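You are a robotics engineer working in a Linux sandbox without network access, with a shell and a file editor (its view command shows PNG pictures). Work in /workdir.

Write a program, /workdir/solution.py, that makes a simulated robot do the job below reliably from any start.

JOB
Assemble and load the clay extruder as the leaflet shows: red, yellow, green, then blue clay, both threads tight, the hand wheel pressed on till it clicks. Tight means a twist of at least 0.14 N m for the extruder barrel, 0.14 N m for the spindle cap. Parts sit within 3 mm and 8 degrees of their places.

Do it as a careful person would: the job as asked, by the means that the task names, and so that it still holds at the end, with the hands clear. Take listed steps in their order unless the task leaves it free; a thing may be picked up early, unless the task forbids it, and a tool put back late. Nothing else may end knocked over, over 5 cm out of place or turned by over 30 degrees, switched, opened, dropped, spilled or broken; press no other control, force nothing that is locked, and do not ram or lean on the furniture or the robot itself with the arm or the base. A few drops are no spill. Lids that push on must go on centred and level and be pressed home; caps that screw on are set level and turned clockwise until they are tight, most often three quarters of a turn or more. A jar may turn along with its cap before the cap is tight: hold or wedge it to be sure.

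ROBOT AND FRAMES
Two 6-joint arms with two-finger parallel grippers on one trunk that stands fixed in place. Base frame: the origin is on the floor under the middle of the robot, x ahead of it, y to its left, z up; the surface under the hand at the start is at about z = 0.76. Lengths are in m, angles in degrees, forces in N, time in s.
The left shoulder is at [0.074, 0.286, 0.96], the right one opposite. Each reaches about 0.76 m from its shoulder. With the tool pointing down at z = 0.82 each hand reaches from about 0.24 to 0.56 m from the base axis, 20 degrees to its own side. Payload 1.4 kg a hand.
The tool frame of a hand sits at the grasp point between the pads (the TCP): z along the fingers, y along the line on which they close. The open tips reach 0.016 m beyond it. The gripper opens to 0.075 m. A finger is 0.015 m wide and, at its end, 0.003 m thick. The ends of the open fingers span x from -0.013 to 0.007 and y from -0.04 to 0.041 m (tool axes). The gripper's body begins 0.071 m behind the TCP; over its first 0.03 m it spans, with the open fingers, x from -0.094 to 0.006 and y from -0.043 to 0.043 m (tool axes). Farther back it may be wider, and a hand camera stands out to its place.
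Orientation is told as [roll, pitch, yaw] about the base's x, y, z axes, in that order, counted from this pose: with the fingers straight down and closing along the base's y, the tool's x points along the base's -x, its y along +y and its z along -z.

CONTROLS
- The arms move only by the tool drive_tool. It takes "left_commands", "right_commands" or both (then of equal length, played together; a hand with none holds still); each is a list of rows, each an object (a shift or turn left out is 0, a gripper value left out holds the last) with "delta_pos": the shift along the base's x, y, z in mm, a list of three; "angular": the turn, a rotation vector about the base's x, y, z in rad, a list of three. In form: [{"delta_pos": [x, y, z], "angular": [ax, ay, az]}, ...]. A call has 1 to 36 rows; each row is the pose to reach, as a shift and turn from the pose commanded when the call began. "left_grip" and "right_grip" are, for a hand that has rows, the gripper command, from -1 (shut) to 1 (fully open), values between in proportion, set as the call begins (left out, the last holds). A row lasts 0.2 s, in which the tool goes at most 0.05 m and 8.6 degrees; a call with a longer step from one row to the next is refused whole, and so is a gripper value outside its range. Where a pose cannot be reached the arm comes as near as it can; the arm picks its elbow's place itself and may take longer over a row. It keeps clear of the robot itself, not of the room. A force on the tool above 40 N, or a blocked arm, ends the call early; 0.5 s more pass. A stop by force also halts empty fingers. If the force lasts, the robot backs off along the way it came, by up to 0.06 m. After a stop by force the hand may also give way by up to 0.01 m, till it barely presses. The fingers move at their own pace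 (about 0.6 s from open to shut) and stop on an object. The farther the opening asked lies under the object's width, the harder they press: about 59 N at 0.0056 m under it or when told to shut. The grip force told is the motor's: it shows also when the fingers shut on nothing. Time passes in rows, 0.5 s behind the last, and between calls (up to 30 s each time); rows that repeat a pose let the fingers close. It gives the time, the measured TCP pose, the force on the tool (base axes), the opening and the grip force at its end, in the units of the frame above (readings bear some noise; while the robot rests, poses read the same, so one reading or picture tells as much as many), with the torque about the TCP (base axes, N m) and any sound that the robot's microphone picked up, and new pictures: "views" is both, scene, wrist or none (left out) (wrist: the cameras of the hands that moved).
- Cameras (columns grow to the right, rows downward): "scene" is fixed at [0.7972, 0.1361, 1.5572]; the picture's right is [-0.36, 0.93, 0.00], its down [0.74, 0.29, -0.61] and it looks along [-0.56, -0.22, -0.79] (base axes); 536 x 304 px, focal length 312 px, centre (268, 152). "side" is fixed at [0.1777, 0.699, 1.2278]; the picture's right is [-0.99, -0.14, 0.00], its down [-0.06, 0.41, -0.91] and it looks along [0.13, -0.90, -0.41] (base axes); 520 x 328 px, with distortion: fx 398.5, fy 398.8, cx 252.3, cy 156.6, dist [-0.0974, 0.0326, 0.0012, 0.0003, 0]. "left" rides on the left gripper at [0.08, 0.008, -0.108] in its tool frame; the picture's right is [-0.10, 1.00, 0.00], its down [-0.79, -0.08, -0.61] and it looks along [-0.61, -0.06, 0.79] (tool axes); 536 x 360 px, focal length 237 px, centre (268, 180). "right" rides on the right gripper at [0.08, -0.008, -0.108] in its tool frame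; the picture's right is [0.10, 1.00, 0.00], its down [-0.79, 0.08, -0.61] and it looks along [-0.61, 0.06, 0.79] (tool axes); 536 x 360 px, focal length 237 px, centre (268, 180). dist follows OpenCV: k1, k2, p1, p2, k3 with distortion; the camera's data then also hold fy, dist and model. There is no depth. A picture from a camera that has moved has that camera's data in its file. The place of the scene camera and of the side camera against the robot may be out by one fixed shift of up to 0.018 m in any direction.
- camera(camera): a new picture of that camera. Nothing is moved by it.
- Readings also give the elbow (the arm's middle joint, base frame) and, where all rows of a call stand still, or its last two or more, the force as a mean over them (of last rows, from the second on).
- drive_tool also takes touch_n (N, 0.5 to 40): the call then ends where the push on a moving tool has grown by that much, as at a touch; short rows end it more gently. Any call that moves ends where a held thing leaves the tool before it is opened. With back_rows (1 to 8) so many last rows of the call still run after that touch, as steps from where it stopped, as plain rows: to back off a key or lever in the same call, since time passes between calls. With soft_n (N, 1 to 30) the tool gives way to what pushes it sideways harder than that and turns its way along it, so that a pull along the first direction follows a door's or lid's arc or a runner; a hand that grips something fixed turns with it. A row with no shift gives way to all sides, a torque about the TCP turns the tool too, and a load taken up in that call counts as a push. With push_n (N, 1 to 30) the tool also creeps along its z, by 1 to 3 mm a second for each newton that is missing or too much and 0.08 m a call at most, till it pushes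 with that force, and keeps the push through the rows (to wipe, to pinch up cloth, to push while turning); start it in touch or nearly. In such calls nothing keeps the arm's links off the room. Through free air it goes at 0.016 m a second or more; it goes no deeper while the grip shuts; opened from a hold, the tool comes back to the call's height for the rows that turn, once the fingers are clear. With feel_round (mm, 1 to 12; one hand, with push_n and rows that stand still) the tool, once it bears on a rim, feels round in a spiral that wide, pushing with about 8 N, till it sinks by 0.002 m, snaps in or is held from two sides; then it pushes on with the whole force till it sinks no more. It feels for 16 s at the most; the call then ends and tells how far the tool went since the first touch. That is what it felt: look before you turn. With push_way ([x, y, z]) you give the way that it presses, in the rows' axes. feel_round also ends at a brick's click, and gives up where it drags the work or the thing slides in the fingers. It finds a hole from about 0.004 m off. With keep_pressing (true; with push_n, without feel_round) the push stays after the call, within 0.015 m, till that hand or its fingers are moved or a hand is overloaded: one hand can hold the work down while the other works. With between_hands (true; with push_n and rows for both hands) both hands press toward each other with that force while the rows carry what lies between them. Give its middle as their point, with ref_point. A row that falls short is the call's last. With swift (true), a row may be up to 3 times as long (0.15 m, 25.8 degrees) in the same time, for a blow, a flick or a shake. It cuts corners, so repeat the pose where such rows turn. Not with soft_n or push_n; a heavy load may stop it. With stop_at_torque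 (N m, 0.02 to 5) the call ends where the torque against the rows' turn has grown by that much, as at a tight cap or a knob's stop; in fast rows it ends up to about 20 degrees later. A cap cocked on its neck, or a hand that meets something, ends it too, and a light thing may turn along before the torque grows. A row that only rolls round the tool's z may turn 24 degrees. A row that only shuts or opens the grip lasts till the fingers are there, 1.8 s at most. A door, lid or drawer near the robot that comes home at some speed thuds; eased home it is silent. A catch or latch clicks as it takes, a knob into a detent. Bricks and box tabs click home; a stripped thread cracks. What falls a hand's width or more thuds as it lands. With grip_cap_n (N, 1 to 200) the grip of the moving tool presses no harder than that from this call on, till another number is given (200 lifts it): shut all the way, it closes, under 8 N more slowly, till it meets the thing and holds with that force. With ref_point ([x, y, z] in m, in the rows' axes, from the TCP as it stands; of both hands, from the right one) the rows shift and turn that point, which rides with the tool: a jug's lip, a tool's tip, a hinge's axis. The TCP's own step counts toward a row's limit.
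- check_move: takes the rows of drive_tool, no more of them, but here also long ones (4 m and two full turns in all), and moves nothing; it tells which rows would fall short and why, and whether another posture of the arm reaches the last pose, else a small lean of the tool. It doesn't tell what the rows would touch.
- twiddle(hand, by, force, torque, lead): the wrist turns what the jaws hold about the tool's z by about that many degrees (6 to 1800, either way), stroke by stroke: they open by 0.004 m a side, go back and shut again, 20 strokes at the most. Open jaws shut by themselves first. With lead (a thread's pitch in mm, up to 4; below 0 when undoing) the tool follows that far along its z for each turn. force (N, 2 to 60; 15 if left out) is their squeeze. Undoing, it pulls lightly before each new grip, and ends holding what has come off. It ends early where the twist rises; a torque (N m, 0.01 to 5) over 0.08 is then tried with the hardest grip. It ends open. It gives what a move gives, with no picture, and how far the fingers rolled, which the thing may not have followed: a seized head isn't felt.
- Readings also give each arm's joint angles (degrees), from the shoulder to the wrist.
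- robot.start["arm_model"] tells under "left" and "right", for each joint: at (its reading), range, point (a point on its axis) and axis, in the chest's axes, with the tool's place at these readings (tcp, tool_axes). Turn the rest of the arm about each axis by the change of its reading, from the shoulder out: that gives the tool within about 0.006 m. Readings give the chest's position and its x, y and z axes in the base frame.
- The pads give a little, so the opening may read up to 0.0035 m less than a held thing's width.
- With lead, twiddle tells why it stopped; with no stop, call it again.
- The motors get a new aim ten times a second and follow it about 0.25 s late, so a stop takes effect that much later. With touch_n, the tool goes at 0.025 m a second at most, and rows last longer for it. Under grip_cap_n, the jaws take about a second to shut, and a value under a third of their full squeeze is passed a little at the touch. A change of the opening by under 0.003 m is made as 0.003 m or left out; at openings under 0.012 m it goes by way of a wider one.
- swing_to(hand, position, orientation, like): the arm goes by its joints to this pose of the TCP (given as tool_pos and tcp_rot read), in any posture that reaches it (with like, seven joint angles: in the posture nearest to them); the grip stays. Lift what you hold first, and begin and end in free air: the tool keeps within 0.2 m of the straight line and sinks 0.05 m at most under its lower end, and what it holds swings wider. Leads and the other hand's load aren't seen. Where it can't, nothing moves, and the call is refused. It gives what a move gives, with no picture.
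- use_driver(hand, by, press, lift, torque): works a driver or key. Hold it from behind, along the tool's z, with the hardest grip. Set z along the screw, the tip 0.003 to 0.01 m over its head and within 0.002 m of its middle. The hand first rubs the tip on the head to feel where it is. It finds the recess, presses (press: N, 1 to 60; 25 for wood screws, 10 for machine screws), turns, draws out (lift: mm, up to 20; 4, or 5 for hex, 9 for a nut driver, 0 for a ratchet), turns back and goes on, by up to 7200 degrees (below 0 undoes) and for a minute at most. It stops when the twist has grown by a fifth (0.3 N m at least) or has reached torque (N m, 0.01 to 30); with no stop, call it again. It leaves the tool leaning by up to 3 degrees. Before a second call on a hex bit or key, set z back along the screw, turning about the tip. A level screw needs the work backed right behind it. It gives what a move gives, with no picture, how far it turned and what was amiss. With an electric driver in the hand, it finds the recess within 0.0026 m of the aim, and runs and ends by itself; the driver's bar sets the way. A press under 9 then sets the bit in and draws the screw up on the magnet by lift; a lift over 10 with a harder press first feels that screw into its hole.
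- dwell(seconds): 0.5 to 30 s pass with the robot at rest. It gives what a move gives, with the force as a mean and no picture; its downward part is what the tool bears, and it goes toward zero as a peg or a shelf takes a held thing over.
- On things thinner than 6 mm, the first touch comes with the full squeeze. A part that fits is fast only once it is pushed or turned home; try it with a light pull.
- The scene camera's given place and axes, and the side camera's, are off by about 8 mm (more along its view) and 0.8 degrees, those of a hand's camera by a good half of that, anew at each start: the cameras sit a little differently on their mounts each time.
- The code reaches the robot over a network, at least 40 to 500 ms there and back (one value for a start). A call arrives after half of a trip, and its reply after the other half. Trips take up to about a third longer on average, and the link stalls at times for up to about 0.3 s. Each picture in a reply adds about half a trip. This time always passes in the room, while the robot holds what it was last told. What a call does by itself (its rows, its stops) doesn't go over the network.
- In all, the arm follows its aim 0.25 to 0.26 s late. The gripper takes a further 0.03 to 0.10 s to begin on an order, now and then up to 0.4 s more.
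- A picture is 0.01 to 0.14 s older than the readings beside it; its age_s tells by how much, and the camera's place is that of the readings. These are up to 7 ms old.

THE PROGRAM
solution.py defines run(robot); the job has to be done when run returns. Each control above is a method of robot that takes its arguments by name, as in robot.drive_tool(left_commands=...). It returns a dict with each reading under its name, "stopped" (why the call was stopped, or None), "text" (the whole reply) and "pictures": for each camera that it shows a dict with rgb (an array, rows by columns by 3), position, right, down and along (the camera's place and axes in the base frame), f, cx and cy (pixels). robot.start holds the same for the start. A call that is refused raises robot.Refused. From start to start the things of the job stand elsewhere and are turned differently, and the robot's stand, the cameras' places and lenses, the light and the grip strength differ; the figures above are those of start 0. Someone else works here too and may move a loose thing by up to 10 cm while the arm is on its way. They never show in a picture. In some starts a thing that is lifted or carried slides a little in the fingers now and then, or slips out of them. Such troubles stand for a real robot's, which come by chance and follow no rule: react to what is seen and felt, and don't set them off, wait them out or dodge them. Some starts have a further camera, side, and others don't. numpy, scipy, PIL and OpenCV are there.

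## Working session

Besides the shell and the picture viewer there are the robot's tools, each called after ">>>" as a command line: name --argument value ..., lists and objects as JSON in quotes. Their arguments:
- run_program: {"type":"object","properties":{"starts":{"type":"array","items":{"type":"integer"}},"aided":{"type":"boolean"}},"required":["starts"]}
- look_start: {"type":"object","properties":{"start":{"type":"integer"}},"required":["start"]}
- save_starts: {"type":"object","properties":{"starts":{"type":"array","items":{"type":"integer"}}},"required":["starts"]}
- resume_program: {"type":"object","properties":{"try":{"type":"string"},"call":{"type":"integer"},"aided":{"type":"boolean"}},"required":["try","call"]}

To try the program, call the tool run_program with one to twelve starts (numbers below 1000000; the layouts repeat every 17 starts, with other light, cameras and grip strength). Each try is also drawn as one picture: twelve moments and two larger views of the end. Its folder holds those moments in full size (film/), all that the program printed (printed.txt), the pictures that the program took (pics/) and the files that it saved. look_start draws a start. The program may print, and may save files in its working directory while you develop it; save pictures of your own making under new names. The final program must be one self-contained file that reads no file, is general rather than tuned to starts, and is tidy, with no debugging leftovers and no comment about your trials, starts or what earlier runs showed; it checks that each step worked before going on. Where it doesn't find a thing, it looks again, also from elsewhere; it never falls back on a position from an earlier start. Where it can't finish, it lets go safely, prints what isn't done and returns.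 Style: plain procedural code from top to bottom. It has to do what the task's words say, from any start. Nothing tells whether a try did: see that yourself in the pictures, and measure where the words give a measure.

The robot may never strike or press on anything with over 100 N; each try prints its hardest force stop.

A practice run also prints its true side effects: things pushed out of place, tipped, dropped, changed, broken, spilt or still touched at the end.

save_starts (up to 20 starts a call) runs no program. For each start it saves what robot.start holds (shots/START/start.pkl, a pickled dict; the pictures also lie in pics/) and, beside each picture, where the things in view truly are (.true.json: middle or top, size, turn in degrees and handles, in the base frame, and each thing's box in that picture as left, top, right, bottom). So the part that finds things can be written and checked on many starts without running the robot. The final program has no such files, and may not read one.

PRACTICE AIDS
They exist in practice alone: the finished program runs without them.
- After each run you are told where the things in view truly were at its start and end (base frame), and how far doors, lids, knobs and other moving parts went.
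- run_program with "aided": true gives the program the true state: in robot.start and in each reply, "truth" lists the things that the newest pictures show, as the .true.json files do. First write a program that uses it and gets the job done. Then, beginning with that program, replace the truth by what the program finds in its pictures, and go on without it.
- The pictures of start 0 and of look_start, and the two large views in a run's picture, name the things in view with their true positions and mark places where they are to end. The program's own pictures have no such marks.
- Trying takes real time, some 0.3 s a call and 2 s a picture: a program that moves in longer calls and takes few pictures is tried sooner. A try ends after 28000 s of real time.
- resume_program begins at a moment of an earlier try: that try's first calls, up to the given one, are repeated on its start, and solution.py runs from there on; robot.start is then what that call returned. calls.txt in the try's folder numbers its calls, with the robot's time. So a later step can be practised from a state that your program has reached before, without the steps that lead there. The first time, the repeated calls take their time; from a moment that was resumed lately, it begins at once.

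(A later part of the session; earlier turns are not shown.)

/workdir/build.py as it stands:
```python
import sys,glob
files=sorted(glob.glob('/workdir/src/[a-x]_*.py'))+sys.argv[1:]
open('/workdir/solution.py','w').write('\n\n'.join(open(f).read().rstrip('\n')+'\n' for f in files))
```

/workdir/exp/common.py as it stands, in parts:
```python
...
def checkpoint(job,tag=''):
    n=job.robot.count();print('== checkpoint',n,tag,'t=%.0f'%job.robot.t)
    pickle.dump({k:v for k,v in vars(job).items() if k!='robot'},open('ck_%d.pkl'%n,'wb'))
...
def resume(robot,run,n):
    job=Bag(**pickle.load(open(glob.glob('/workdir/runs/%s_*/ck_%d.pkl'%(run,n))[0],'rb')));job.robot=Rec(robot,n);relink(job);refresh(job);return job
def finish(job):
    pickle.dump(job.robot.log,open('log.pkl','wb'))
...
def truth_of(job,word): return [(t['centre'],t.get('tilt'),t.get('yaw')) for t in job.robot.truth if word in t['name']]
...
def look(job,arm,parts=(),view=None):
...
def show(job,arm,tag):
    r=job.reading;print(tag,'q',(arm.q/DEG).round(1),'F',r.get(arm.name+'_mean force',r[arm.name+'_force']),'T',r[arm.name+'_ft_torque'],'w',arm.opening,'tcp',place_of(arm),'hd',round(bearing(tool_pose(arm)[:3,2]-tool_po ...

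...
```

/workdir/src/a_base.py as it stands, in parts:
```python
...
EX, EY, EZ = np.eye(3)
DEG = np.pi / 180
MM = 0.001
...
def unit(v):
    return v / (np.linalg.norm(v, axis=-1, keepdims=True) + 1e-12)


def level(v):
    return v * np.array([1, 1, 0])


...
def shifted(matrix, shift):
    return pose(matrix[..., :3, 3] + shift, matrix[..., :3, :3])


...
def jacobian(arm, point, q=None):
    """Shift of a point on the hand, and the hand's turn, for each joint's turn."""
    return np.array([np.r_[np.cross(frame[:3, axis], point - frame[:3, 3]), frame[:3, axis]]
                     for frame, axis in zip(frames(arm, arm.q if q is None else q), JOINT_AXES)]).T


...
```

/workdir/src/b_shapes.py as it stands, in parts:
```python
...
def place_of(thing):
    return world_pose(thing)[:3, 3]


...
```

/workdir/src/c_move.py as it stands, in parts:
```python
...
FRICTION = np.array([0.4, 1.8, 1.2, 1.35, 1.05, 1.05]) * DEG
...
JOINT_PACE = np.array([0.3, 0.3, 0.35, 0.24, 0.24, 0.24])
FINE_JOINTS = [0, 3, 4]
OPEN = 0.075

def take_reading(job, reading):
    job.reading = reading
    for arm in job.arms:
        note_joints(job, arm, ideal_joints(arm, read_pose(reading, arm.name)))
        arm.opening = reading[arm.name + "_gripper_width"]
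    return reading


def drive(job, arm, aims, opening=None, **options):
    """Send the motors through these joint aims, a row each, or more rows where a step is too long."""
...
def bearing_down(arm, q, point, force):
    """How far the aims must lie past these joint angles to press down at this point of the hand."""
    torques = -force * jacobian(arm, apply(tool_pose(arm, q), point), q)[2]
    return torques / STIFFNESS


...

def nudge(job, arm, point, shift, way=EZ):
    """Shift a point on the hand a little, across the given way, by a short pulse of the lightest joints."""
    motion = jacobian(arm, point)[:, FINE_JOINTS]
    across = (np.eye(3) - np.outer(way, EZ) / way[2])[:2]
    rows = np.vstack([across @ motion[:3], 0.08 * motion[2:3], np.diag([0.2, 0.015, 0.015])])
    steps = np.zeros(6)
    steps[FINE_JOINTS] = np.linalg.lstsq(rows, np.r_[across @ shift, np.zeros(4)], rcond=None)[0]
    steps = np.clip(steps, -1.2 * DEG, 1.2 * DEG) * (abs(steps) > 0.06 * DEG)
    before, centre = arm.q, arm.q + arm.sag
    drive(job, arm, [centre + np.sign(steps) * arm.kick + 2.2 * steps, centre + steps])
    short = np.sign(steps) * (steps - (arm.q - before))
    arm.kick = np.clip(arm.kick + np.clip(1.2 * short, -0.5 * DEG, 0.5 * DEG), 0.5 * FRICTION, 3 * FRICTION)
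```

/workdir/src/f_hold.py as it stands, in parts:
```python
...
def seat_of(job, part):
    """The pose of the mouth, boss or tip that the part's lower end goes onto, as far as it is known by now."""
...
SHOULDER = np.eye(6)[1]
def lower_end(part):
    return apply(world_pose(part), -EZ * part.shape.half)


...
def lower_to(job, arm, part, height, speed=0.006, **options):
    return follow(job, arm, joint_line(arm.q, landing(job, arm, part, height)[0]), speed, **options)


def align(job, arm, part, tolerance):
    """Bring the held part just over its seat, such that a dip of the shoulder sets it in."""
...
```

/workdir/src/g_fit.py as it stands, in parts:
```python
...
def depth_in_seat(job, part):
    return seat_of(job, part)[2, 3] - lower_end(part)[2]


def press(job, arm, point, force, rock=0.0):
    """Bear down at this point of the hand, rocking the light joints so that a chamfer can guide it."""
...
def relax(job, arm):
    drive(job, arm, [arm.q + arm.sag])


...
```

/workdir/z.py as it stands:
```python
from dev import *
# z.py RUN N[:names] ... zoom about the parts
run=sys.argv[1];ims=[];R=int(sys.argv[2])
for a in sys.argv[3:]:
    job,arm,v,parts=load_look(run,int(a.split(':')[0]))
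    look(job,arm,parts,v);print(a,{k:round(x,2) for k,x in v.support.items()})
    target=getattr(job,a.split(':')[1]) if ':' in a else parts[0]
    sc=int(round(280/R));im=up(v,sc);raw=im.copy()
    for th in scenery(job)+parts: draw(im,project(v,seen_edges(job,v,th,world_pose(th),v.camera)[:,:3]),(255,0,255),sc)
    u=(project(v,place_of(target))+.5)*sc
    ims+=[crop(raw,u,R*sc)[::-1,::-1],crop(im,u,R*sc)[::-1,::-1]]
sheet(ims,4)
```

```bash
cd /workdir && python - <<'E'
import re
s=open('src/c_move.py').read()
old=s[s.index('def nudge(job'):]
new='''def nudge(job, arm, point, shift, way=EZ):
    """Shift a point on the hand a little, across the given way, by a short pulse of the lightest joints that serve."""
    across = (np.eye(3) - np.outer(way, EZ) / way[2])[:2]
    motion = jacobian(arm, point)[:3]
    outward = unit(level(point - arm.base))[:2] @ across @ motion
    joints = [0, 3 if abs(outward[3]) > 0.1 else 2, 4]
    rows = np.vstack([across @ motion[:, joints], 0.08 * motion[2:, joints], np.diag([0.2, 0.015, 0.015])])
    steps = np.zeros(6)
    steps[joints] = np.linalg.lstsq(rows, np.r_[across @ shift, np.zeros(4)], rcond=None)[0]
    steps = np.clip(steps, -1.2 * DEG, 1.2 * DEG) * (abs(steps) > 0.06 * DEG)
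    before, centre = arm.q, arm.q + arm.sag
    drive(job, arm, [centre + np.sign(steps) * arm.kick + 2.2 * steps, centre + steps])
    short = np.sign(steps) * (steps - (arm.q - before))
    arm.kick = np.clip(arm.kick + np.clip(1.2 * short, -0.5 * DEG, 0.5 * DEG), 0.5 * FRICTION, 3 * FRICTION)
'''
s=s.replace(old,new).replace("FINE_JOINTS = [0, 3, 4]\n","")
open('src/c_move.py','w').write(s)
E
cat > exp/e12.py <<'E'
_nudge=nudge
def nudge(job,arm,point,shift,way=EZ):
    q=arm.q;k=arm.kick;_nudge(job,arm,point,shift,way);print('   nudge',(shift/MM).round(1)[:2],((arm.q-q)/DEG).round(2),(k/DEG).round(1))
def run(robot):
    job=resume(robot,'019',481);L,R=job.arms;part=job.cap;arm=R;o=L
    def tell(tag):
        show(job,arm,tag);job.robot.camera(camera='scene');print('   ',truth_of(job,'cap'),truth_of(job,'barrel'),truth_of(job,'stand'))
    try:
        align(job,arm,part,.7*MM);print(truth_of(job,'cap'),truth_of(job,'stand'),place_of(part));checkpoint(job,'aligned');show(job,arm,'aligned')
        lower_to(job,arm,part,seat_of(job,part)[2,3]-8*MM,free=False);tell('low');print(depth_in_seat(job,part))
        press(job,arm,part.pad,4,1*MM);tell('pressed');print(depth_in_seat(job,part));relax(job,arm)
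        look(job,o,[part]);print(depth_in_seat(job,part));checkpoint(job,'low')
    except Exception: traceback.print_exc(file=__import__('sys').stdout)
    finish(job)
E
python build.py exp/common.py exp/e12.py
```

```text
(no output)
```

>>> resume_program --try "019_start10" --call 481 --aided true

```text
start 10: the program ran to its end; ended at 852 s after 22 calls; force stops 0; side effects: ext head is still touched; picture: runs/020_start10/film.png
truly, at the start (base frame, m): brass die middle [0.332, -0.037, 0.774], turned 174.0 degrees; clay pellet middle [0.436, -0.088, 0.778], turned 75.0 degrees; clay pellet middle [0.342, 0.085, 0.778], turned 78.0 degrees; clay pellet middle [0.303, 0.038, 0.778], turned 2.0 degrees; clay pellet middle [0.335, 0.146, 0.778], turned -7.0 degrees; piston middle [0.362, 0.293, 0.776], turned 60.0 degrees; extruder barrel middle [0.416, 0.244, 0.788], turned 92.0 degrees; spindle cap middle [0.512, -0.156, 0.783], turned 75.0 degrees; hand wheel middle [0.351, -0.278, 0.782], turned -65.0 degrees; extruder board middle [0.42, 0.01, 0.764], turned -90.0 degrees; extruder stand middle [0.47, 0.01, 0.799], turned -90.0 degrees; extruder leaflet middle [0.7, -0.003, 0.893], turned -86.0 degrees
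truly, at the end (base frame, m): brass die middle [0.471, 0.008, 0.829], turned -170.0 degrees; clay pellet middle [0.471, 0.007, 0.844], turned 48.0 degrees; clay pellet middle [0.471, 0.008, 0.862], turned 88.0 degrees; clay pellet middle [0.472, 0.008, 0.88], turned 17.0 degrees; clay pellet middle [0.471, 0.008, 0.898], turned -12.0 degrees; piston middle [0.471, 0.007, 0.914], turned 24.0 degrees; extruder barrel middle [0.471, 0.008, 0.869], turned -153.0 degrees; spindle cap middle [0.471, 0.009, 0.959], turned -130.0 degrees; hand wheel middle [0.351, -0.279, 0.782], turned -65.0 degrees; extruder stand middle [0.471, 0.008, 0.799], turned -91.0 degrees; extruder board middle [0.421, 0.009, 0.764], turned -90.0 degrees; extruder leaflet middle [0.7, -0.003, 0.893], turned -86.0 degrees; kneaded clay lump middle [0.879, -0.02, 0.773]; burnt clay offcut middle [0.76, -0.29, 0.766], turned -90.0 degrees
  look 484 right {'mat': 0.0, 'stand': 0.0, 'barrel': 0.71, 'cap': 0.7} [ 0.6 -1.5 -0.6 -0.2  0.1 -0.3] [array([ 0.8, -0.7,  0.7])] 0.1s
  look 485 left {'mat': 0.86, 'stand': 0.87, 'barrel': 0.86, 'cap': 0.73} [-0.1  0.4 -0.8  0.   0.   0.1] [array([0.2, 0.2, 0.6])] 0.2s
align cap 25.77 [2.21 2.09 0.  ] 1.44
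   nudge [3.4 1.9] [-0.02  0.   -1.53 -0.   -0.25 -0.01] [0.5 2.2 1.5 1.  1.1 1.3]
   nudge [-2.1 -1. ] [-0.1   0.04  0.61  0.02 -0.02 -0.04] [0.5 2.2 1.  1.  1.  1.3]
   nudge [-0.6  1.1] [-0.08  0.04 -0.   -0.1   0.19  0.07] [0.5 2.2 0.9 1.  1.2 1.3]
   nudge [-0.8  1.3] [ 0.03 -0.06  0.02  0.05  0.27 -0.  ] [0.5 2.2 0.9 1.  1.4 1.3]
   nudge [-0.1  0.5] [-0.12 -0.   -0.    0.01  0.42 -0.01] [0.5 2.2 0.9 1.  1.7 1.3]
  look 492 right {'mat': 0.0, 'stand': 0.0, 'barrel': 0.66, 'cap': 0.7} [-1.1  1.  -0.2  0.   0.1  0.2] [array([-0.8,  1.5, -0.2])] 0.1s
  look 493 left {'mat': 0.85, 'stand': 0.87, 'barrel': 0.86, 'cap': 0.69} [-0.2  0.   0.  -0.  -0.   0. ] [array([0.1, 0.1, 0.5])] 0.1s
align cap 15.79 [ 0.23 -1.41 -0.  ] 1.41
   nudge [ 1.1 -1.3] [-0.03 -0.03 -0.07  0.06 -0.37 -0.01] [0.5 2.2 0.9 1.  1.4 1.3]
  look 496 right {'mat': 0.0, 'stand': 0.0, 'barrel': 0.69, 'cap': 0.74} [-0.3  0.1  0.1 -0.   0.   0. ] [array([-0.1,  0.3,  0.1])] 0.1s
  look 497 left {'mat': 0.85, 'stand': 0.88, 'barrel': 0.85, 'cap': 0.74} [-0.2  0.   0.  -0.  -0.   0. ] [array([-0.3, -0.2, -0.1])] 0.2s
align cap 13.16 [-0.29 -0.5  -0.  ] 1.47
[([0.471, 0.009, 0.972], 2, -130.0)] [([0.471, 0.008, 0.799], 0, -91.0)] [0.4714 0.0094 0.972 ]
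== checkpoint 497 aligned t=843
aligned q [  34.9   32.3   41.6 -165.3    2.2    2.2] F [0.5, 0.5, -1.5] T [-0.05, 0.01, 0.0] w 0.0388 tcp [0.4698 0.0079 0.9425] hd 37.1
low q [  35.    34.    41.7 -166.     2.     2.3] F [-2.1, -1.1, -0.5] T [-0.05, 0.03, -0.06] w 0.0388 tcp [0.4684 0.0077 0.9291] hd 37.1
    [([0.471, 0.009, 0.959], 0, -130.0)] [([0.471, 0.008, 0.869], 0, -153.0)] [([0.471, 0.008, 0.799], 0, -91.0)]
0.00020703123676757418
pressed q [  35.1   34.1   41.8 -165.9    2.     2.4] F [-1.9, -1.5, 6.0] T [-0.07, 0.09, -0.04] w 0.0388 tcp [0.4678 0.008  0.9276] hd 37.3
    [([0.471, 0.009, 0.959], 0, -130.0)] [([0.471, 0.008, 0.869], 0, -153.0)] [([0.471, 0.008, 0.799], 0, -91.0)]
0.001749932383527275
  look 503 left {'mat': 0.82, 'stand': 0.85, 'barrel': 0.84, 'cap': 0.72} [-0.2 -0.1 -0.   0.  -0.  -0. ] [array([0.3, 0.1, 0.4])] 0.1s
-0.0002113683116237164
== checkpoint 503 low t=852
```

```bash
cd /workdir && python z.py 020 40 497:cap 503:cap 496:cap 492:cap
```

```text
497:cap {'mat': np.float64(0.85), 'stand': np.float64(0.88), 'barrel': np.float64(0.85), 'cap': np.float64(0.74)}
503:cap {'mat': np.float64(0.82), 'stand': np.float64(0.85), 'barrel': np.float64(0.84), 'cap': np.float64(0.72)}
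496:cap {'mat': np.float64(0.0), 'stand': np.float64(0.0), 'barrel': np.float64(0.69), 'cap': np.float64(0.74)}
492:cap {'mat': np.float64(0.0), 'stand': np.float64(0.0), 'barrel': np.float64(0.66), 'cap': np.float64(0.7)}
```

View /workdir/v/a.png

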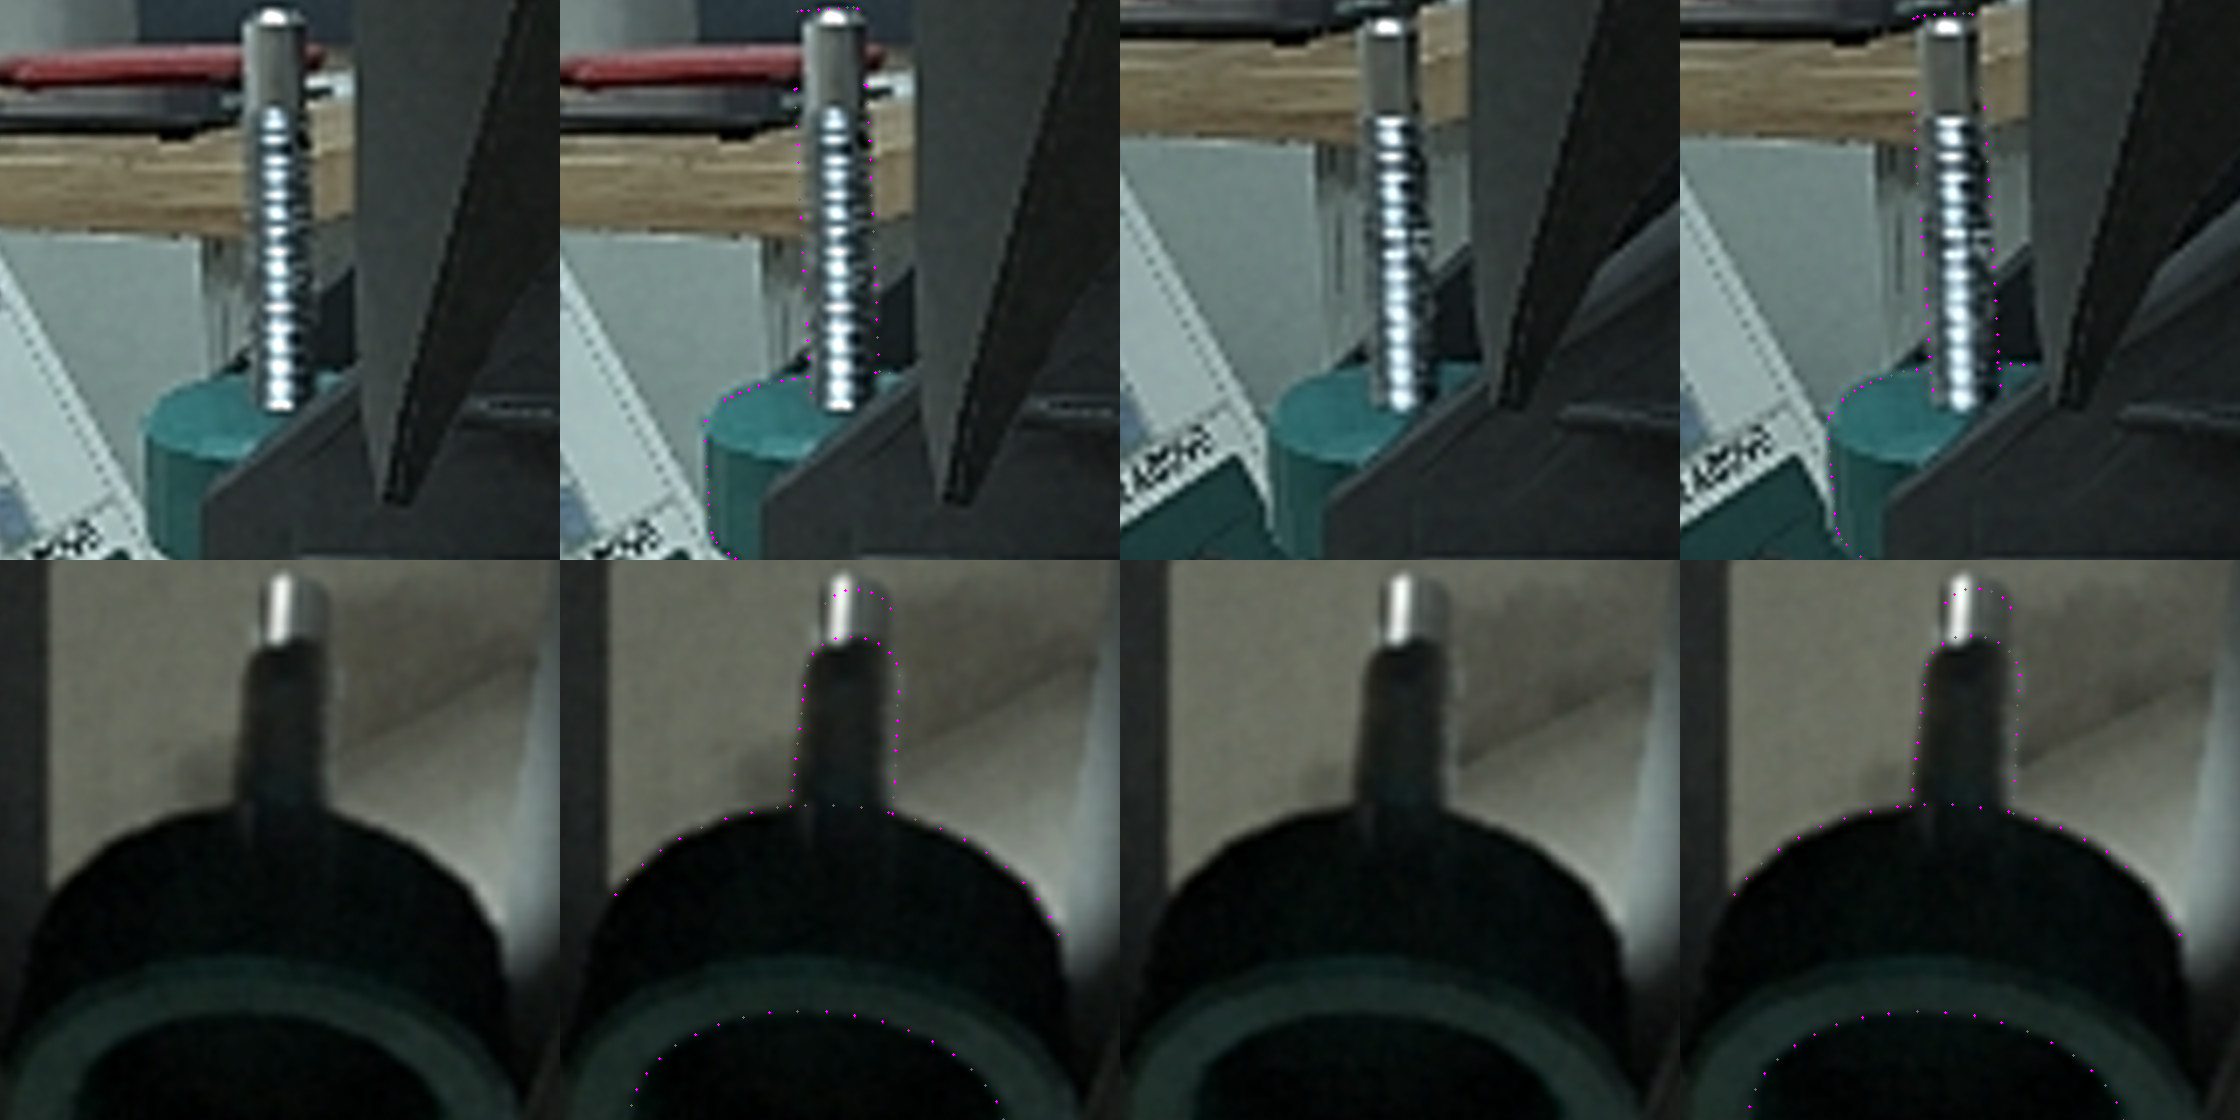

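```bash
cd /workdir && cat > exp/e13.py <<'E'
def run(robot):
    job=resume(robot,'020',503);L,R=job.arms;part=job.cap;arm=R;o=L
    def tell(tag):
        show(job,arm,tag);job.robot.camera(camera='scene');print('   ',truth_of(job,'cap'),truth_of(job,'barrel'),truth_of(job,'stand'),depth_in_seat(job,part),lower_end(part))
    try:
        tell('start');print(seat_of(job,part)[:3,3])
        r=take_reading(job,job.robot.drive_tool(right_commands=[{}]*4,push_n=4,feel_round=3,push_way=[0,0,-1]));print(r['text'][-600:]);tell('felt')
        look(job,o,[part]);print(depth_in_seat(job,part));checkpoint(job,'felt')
    except Exception: traceback.print_exc(file=__import__('sys').stdout)
    finish(job)
E
python build.py exp/common.py exp/e13.py
```

```text
(no output)
```

>>> resume_program --try "020_start10" --call 503 --aided true

```text
start 10: the program ran to its end; ended at 873 s after 4 calls; force stops 0; side effects: ext head is still touched; picture: runs/021_start10/film.png
truly, at the start (base frame, m): brass die middle [0.332, -0.037, 0.774], turned 174.0 degrees; clay pellet middle [0.436, -0.088, 0.778], turned 75.0 degrees; clay pellet middle [0.342, 0.085, 0.778], turned 78.0 degrees; clay pellet middle [0.303, 0.038, 0.778], turned 2.0 degrees; clay pellet middle [0.335, 0.146, 0.778], turned -7.0 degrees; piston middle [0.362, 0.293, 0.776], turned 60.0 degrees; extruder barrel middle [0.416, 0.244, 0.788], turned 92.0 degrees; spindle cap middle [0.512, -0.156, 0.783], turned 75.0 degrees; hand wheel middle [0.351, -0.278, 0.782], turned -65.0 degrees; extruder board middle [0.42, 0.01, 0.764], turned -90.0 degrees; extruder stand middle [0.47, 0.01, 0.799], turned -90.0 degrees; extruder leaflet middle [0.7, -0.003, 0.893], turned -86.0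 degrees
truly, at the end (base frame, m): brass die middle [0.471, 0.009, 0.829], turned -170.0 degrees; clay pellet middle [0.471, 0.008, 0.844], turned 48.0 degrees; clay pellet middle [0.472, 0.009, 0.862], turned 89.0 degrees; clay pellet middle [0.472, 0.008, 0.88], turned 17.0 degrees; clay pellet middle [0.471, 0.008, 0.898], turned -12.0 degrees; piston middle [0.472, 0.008, 0.914], turned 25.0 degrees; extruder barrel middle [0.471, 0.008, 0.869], turned -153.0 degrees; spindle cap middle [0.471, 0.008, 0.953], turned -132.0 degrees; hand wheel middle [0.351, -0.278, 0.782], turned -65.0 degrees; extruder stand middle [0.471, 0.008, 0.799], turned -91.0 degrees; extruder board middle [0.421, 0.009, 0.764], turned -90.0 degrees; extruder leaflet middle [0.7, -0.003, 0.893], turned -86.0 degrees; kneaded clay lump middle [0.879, -0.02, 0.773]; burnt clay offcut middle [0.76, -0.29, 0.766], turned -90.0 degrees
start q [  35.1   34.1   41.8 -166.2    1.8    2.3] F [-0.3, -0.3, 0.2] T [-0.07, 0.12, 0.01] w 0.0388 tcp [0.4686 0.0077 0.9295] hd 36.9
    [([0.471, 0.008, 0.953], 0, -131.0)] [([0.471, 0.008, 0.869], 0, -153.0)] [([0.471, 0.008, 0.799], 0, -91.0)] -0.0002113683116237164 [0.4703 0.0091 0.923 ]
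[0.4707 0.0082 0.9228]
  TEXT ['the right tool went since the first touch: [0.0002, 0.0001, 0.0]']
bow: [0.122, 0.27, 1.2189]
right_tool_pos: [0.4883, 0.0072, 0.9078]
right_tcp_rot: [-147.8, -85.8, -175.1]
right_force: [5.9, 3.5, 9.6]
right_mean force: [-1.92, -1.22, 7.83]
right_ft_torque: [-0.67, 0.87, 0.07]
right_gripper_width: 0.0388
right_grasp_force: 31.8
right_joint angles: [35.2, 38.1, 0.0, 131.9, -83.6, 88.1, -2.1]
right_elbow: [0.2099, -0.194, 1.1681]
right joints allow a turn about the tool's z of: [50.0, -40.0]
the right tool went since the first touch: [0.0002, 0.0001, 0.0]
chest position: [-0.0, 0.0, 0.9599]
chest axes: [[1.0, 0.0, 0.0001], [0.0, 1.0, 0.0], [-0.0001, 0.0, 1.0]]
felt q [  35.2   38.1   41.9 -173.6    2.     2.1] F [-1.92, -1.22, 7.83] T [-0.67, 0.87, 0.07] w 0.0388 tcp [0.4673 0.0083 0.9234] hd 37.2
    [([0.471, 0.008, 0.953], 0, -132.0)] [([0.471, 0.008, 0.869], 0, -153.0)] [([0.471, 0.008, 0.799], 0, -91.0)] 0.005819065259781597 [0.4692 0.01   0.917 ]
  look 507 left {'mat': 0.86, 'stand': 0.88, 'barrel': 0.87, 'cap': 0.61} [-0.2 -0.3 -0.   0.  -0.  -0. ] [array([ 1.1, -0. ,  0.3])] 0.2s
0.00554326634264346
== checkpoint 507 felt t=872
```

```bash
cd /workdir && cat > exp/e14.py <<'E'
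_seat_of=seat_of
OFF=np.zeros(3)
def seat_of(job,part): return shifted(_seat_of(job,part),OFF)
def circle(job,arm,part,force,radius,turns=2):
    point=lower_end(part);J=jacobian(arm,point)
    a=np.arange(8*turns)*np.pi/4;r=radius*np.minimum(1,(np.arange(len(a))+2)/8)
    xy=np.c_[r*np.cos(a),r*np.sin(a),0*a]
    W=np.diag([1,1,1,.03,.03,.03]);reg=np.diag([.1,.3,.15,.02,.02,.05])
    dq=np.linalg.lstsq(np.vstack([W@J,reg]),np.vstack([xy.T,np.zeros((9,len(a)))]),rcond=None)[0].T
    rows=np.vstack([np.zeros(6),dq]);lead=np.tanh(np.diff(rows,axis=0)/(.08*DEG))*arm.drag;lead[:,1]=arm.drag[1]
    rest=arm.q+arm.sag+bearing_down(arm,arm.q,part.pad,force)
    return drive(job,arm,[rest+SHOULDER*arm.drag,*(rest+dq+lead),rest+SHOULDER*arm.drag,rest+SHOULDER*arm.drag])
def run(robot):
    job=resume(robot,'020',497);L,R=job.arms;part=job.cap;arm=R;o=L
    def tell(tag):
        job.robot.camera(camera='scene');print(tag,truth_of(job,'cap'),truth_of(job,'stand'),round(depth_in_seat(job,part)/MM,1),job.reading['right_force'],'t',job.robot.t);return truth_of(job,'cap')[0][0][2]<.955
    try:
        take_reading(job,job.robot.dwell(seconds=.5))
        for off in ((1,0),(0,-1),(-1.7,0),(0,1.7),(2,2),(-2,-2)):
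            OFF[:2]=np.array(off)*MM
            align(job,arm,part,.6*MM);tell('aligned %s'%(off,))
            lower_to(job,arm,part,seat_of(job,part)[2,3]-7*MM,free=False)
            if not tell('low'):
                circle(job,arm,part,1.5,2.5*MM)
                if not tell('circled'):
                    take_reading(job,job.robot.drive_tool(right_commands=[{}]*4,push_n=4,feel_round=3,push_way=[0,0,-1]));tell('felt');arm.aim=arm.q+arm.sag
            relax(job,arm);lower_to(job,arm,part,seat_of(job,part)[2,3]+20*MM,free=False)
    except Exception: traceback.print_exc(file=__import__('sys').stdout)
    finish(job)
E
python build.py exp/common.py exp/e14.py
```

```text
(no output)
```

>>> resume_program --try "020_start10" --call 497 --aided true

```text
start 10: the program ran to its end; ended at 887 s after 17 calls; force stops 0; side effects: ext head is still touched; picture: runs/022_start10/film.png
truly, at the start (base frame, m): brass die middle [0.332, -0.037, 0.774], turned 174.0 degrees; clay pellet middle [0.436, -0.088, 0.778], turned 75.0 degrees; clay pellet middle [0.342, 0.085, 0.778], turned 78.0 degrees; clay pellet middle [0.303, 0.038, 0.778], turned 2.0 degrees; clay pellet middle [0.335, 0.146, 0.778], turned -7.0 degrees; piston middle [0.362, 0.293, 0.776], turned 60.0 degrees; extruder barrel middle [0.416, 0.244, 0.788], turned 92.0 degrees; spindle cap middle [0.512, -0.156, 0.783], turned 75.0 degrees; hand wheel middle [0.351, -0.278, 0.782], turned -65.0 degrees; extruder board middle [0.42, 0.01, 0.764], turned -90.0 degrees; extruder stand middle [0.47, 0.01, 0.799], turned -90.0 degrees; extruder leaflet middle [0.7, -0.003, 0.893], turned -86.0 degrees
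truly, at the end (base frame, m): brass die middle [0.471, 0.009, 0.83], turned -170.0 degrees; clay pellet middle [0.471, 0.008, 0.844], turned 48.0 degrees; clay pellet middle [0.472, 0.009, 0.862], turned 88.0 degrees; clay pellet middle [0.472, 0.008, 0.88], turned 17.0 degrees; clay pellet middle [0.471, 0.008, 0.898], turned -12.0 degrees; piston middle [0.471, 0.008, 0.914], turned 24.0 degrees; extruder barrel middle [0.471, 0.008, 0.869], turned -153.0 degrees; spindle cap middle [0.471, 0.008, 0.953], turned -131.0 degrees; hand wheel middle [0.351, -0.278, 0.782], turned -65.0 degrees; extruder stand middle [0.471, 0.008, 0.799], turned -92.0 degrees; extruder board middle [0.421, 0.009, 0.764], turned -90.0 degrees; extruder leaflet middle [0.7, -0.003, 0.893], turned -86.0 degrees; kneaded clay lump middle [0.879, -0.02, 0.773]; burnt clay offcut middle [0.76, -0.29, 0.766], turned -90.0 degrees
  look 500 right {'mat': 0.0, 'stand': 0.0, 'barrel': 0.65, 'cap': 0.51} [ 1.2 -1.5  0.  -0.1 -0.  -0.3] [array([ 1.3, -2. , -0.6])] 1.1s
  look 501 left {'mat': 0.9, 'stand': 0.89, 'barrel': 0.84, 'cap': 0.47} [-0.1 -0.1 -0.  -0.  -0.  -0. ] [array([-0.1, -0.1, -0. ])] 1.3s
align cap 37.73 [-1.3   0.34 -0.  ] 1.52
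  look 503 right {'mat': 0.0, 'stand': 0.0, 'barrel': 0.72, 'cap': 0.48} [-0.2 -0.3  0.1 -0.   0.  -0. ] [array([ 0. , -0. ,  0.9])] 1.1s
  look 504 left {'mat': 0.87, 'stand': 0.89, 'barrel': 0.84, 'cap': 0.55} [-0.  -0.  -0.1 -0.  -0.   0. ] [array([-0.1, -0. ,  0.2])] 1.2s
align cap 8.13 [-0.39  0.06  0.  ] 2.76
aligned (1, 0) [([0.476, 0.011, 0.966], 6, -131.0)] [([0.471, 0.008, 0.799], 0, -91.0)] -8.1 [0.0, -0.6, -2.5] t 852.8
low [([0.476, 0.011, 0.958], 6, -131.0)] [([0.471, 0.008, 0.799], 0, -91.0)] 0.6 [0.1, 0.2, 1.1] t 858.2
circled [([0.474, 0.01, 0.955], 7, -131.0)] [([0.471, 0.008, 0.799], 0, -91.0)] 4.1 [-2.7, -2.6, 5.1] t 863.1
  TEXT ['the right tool went since the first touch: [-0.0001, 0.0002, -0.0014]']
felt [([0.471, 0.008, 0.953], 0, -134.0)] [([0.471, 0.008, 0.799], 0, -92.0)] 7.3 [-6.6, -4.0, 7.8] t 881.6
Traceback (most recent call last):
  File "solution.py", line 1393, in run
    align(job,arm,part,.6*MM);tell('aligned %s'%(off,))
    ~~~~~^^^^^^^^^^^^^^^^^^^^
  File "solution.py", line 1229, in align
    travel(job, arm, approach())
    ~~~~~~^^^^^^^^^^^^^^^^^^^^^^
  File "solution.py", line 645, in travel
    go_by(job, arm, stops, **options)
    ~~~~~^^^^^^^^^^^^^^^^^^^^^^^^^^^^
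  File "solution.py", line 654, in go_by
    raise Trouble("the %s arm did not get where it was sent (%s)" % (arm.name, reading["stopped"]))
<run_path>.Trouble: the right arm did not get where it was sent (None)
```

```bash
cd /workdir && grep -v "^  look" runs/022*/printed.txt | cut -c1-200
```

```text
align cap 37.73 [-1.3   0.34 -0.  ] 1.52
align cap 8.13 [-0.39  0.06  0.  ] 2.76
aligned (1, 0) [([0.476, 0.011, 0.966], 6, -131.0)] [([0.471, 0.008, 0.799], 0, -91.0)] -8.1 [0.0, -0.6, -2.5] t 852.8
low [([0.476, 0.011, 0.958], 6, -131.0)] [([0.471, 0.008, 0.799], 0, -91.0)] 0.6 [0.1, 0.2, 1.1] t 858.2
circled [([0.474, 0.01, 0.955], 7, -131.0)] [([0.471, 0.008, 0.799], 0, -91.0)] 4.1 [-2.7, -2.6, 5.1] t 863.1
  TEXT ['the right tool went since the first touch: [-0.0001, 0.0002, -0.0014]']
felt [([0.471, 0.008, 0.953], 0, -134.0)] [([0.471, 0.008, 0.799], 0, -92.0)] 7.3 [-6.6, -4.0, 7.8] t 881.6
Traceback (most recent call last):
  File "solution.py", line 1393, in run
    align(job,arm,part,.6*MM);tell('aligned %s'%(off,))
    ~~~~~^^^^^^^^^^^^^^^^^^^^
  File "solution.py", line 1229, in align
    travel(job, arm, approach())
    ~~~~~~^^^^^^^^^^^^^^^^^^^^^^
  File "solution.py", line 645, in travel
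    go_by(job, arm, stops, **options)
    ~~~~~^^^^^^^^^^^^^^^^^^^^^^^^^^^^
  File "solution.py", line 654, in go_by
    raise Trouble("the %s arm did not get where it was sent (%s)" % (arm.name, reading["stopped"]))
<run_path>.Trouble: the right arm did not get where it was sent (None)
```

```bash
cd /workdir && cat ba.py; python z.py 022 45 500:cap 501:cap 503:cap 504:cap
```

```text
from dev import *
import scipy.sparse as sp
def groups(thing,m,M):
    P=apply(inverse(M),m.points);keys=[];dirs=[]
    for p in P:
        r=np.hypot(*p[:2]);z=round(p[2]/MM,1)
        if thing.shape is MAT or (thing.shape is STAND and z<50):
            X,Y={0.6:(.05,.06),10.9:(.0496,.06)}.get(z,(.0245,.0456)) if thing.shape is STAND else MAT_HALF
            if thing.shape is MAT:
                k=int(abs(abs(p[0])-X)>abs(abs(p[1])-Y));keys.append([((thing.name,'xy'[k],np.sign(p[k])),np.eye(3)[k]*np.sign(p[k])),(('mat z',),EZ)])
            elif abs(abs(p[0])-X)<abs(abs(p[1])-Y): keys.append([((thing.name,z,'x'),EX*np.sign(p[0])),((thing.name,z,'z'),EZ)])
            else: keys.append([((thing.name,z,'y'),EY*np.sign(p[1])),((thing.name,z,'z'),EZ)])
        else:
            name='pellet' if thing.shape is PELLET else thing.name
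            ring=thing.shape is STAND or any(abs(o[:,1]-p[2]).min()<1e-6 and abs(o[abs(o[:,1]-p[2])<1e-6,0]-r).min()<1e-6 for o in thing.shape.outlines)
            r=round(r/MM,1)
            keys.append([((name,(r,z),'r'),unit(level(p))@M[:3,:3].T),((name,(r,z),'z'),M[:3,2])] if ring else [((name,(r,'line'),'r'),unit(level(p))@M[:3,:3].T)])
    return keys
def bundle(views,priors={},intr=True,default=1.0,anchors=False):
    idx={};rows=[];cols=[];vals=[];b=[];w=[];sig={};cnt={}
    def col(k,s):
        if k not in idx: idx[k]=len(idx);sig[k]=priors.get(k,s)
        cnt[k]=cnt.get(k,0)+1
        return idx[k]
    for vi,(job,arm,v,parts,tag) in enumerate(views):
        cam=v.camera
        for th in scenery(job)+[p for p in parts if not among(p,scenery(job))]:
            M=world_pose(th);m=match_edges(v,seen_edges(job,v,th,M,cam),cam,2,CHANNELS.get(th.name,(1,1,1)))
            if m.support<.35: continue
            u=project(v,m.points)-v.centre;n=m.bias[:,:2]/PIXEL_BIAS[:2]
            for i,ks in enumerate(groups(th,m,M)):
                if m.weights[i]<.3: continue
                r=len(b);b.append(m.offsets[i]);w.append(m.weights[i]);pl=m.pull[i]
                def add(k,s,x): rows.append(r);cols.append(col(k,s));vals.append(x)
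                for j,x in enumerate(np.r_[pl*MM,np.cross(m.points[i]-cam[:3,3],pl)*DEG]):add(('cam',vi,j),3 if j<3 else 1,-x)
                for j,x in enumerate(np.r_[pl*MM,np.cross(m.points[i]-M[:3,3],pl)*DEG]):
                    if th.name=='mat':
                        if anchors and j<2: b[-1]+=x*(M[j,3]-(.42,.01)[j])/MM
                        continue
                    if th.name=='stand' or th.state=='fitted':
                        if j in(0,1) or (j==5 and th.name=='stand'): add(('stand pose',tag,j),.05 if anchors else 1,x)
                        if th.name!='stand' and j==2: add(('fit z',th.name,j),.2,x)
                    elif th.state=='loose' and anchors:
                        if j<2: add(('anchor',th.name,j),.3,x);b[-1]+=x*(M[j,3]-th.true[j,3])/MM
                    else: add(('cam',vi,th.name,j),2,x)
                for k,d in ks: add(k,default*(3 if th.name=='mat' else 1),pl@d*MM)
                if intr:
                    add(('lens','fx%'),1.5,n[i,0]*u[i,0]*.01);add(('lens','fy%'),1.5,n[i,1]*u[i,1]*.01);add(('lens','cx'),1,n[i,0]);add(('lens','cy'),1,n[i,1])
                    add(('lens','k1%'),1,n[i]@u[i]*(u[i]@u[i])/v.f**2*.01)
    A=sp.csr_matrix((vals,(rows,cols)));b=np.array(b);w=np.array(w);P=np.diag([1/sig[k]**2 for k in idx]);x=np.zeros(len(idx))
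    for s in (1,.7,.5,.4,.3,.3,.3):
        t=w/(1+((b-A@x)/s)**2)**1.5/.5**2;H=(A.T@sp.diags(t)@A).toarray()+P;x=np.linalg.solve(H,A.T@(t*b))
    C=np.sqrt(np.diag(np.linalg.inv(H)));print('median res',np.median(abs(b)),np.median(abs(b-A@x)))
    res=abs(b-A@x);Ac=A.tocsc()
    for k in sorted((k for k in idx if k[0]!='cam'),key=str): print(k,'%.2f +- %.2f'%(x[idx[k]],C[idx[k]]),cnt[k],'res %.2f'%np.median(res[Ac[:,idx[k]].nonzero()[0]]))
def load(run,ns=None):
    out=[]
    for n in ns or sorted(int(f.split('_')[-1][:-4]) for f in glob.glob(rundir(run)+'/look_*.pkl')):
        job,arm,v,parts=load_look(run,n);look(job,arm,parts,v);out.append((job,arm,v,parts,run))
    return out
if __name__=='__main__':
    bundle(load('018'),{('mat',0.0,'z'):.05,('mat',-0.0,'z'):.05,('stand',0.0,'x'):.1,('stand',0.0,'y'):.1,('stand',0.0,'z'):.1})
500:cap {'mat': np.float64(0.0), 'stand': np.float64(0.0), 'barrel': np.float64(0.65), 'cap': np.float64(0.51)}
501:cap {'mat': np.float64(0.89), 'stand': np.float64(0.89), 'barrel': np.float64(0.84), 'cap': np.float64(0.47)}
503:cap {'mat': np.float64(0.0), 'stand': np.float64(0.0), 'barrel': np.float64(0.73), 'cap': np.float64(0.49)}
504:cap {'mat': np.float64(0.87), 'stand': np.float64(0.89), 'barrel': np.float64(0.84), 'cap': np.float64(0.55)}
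```

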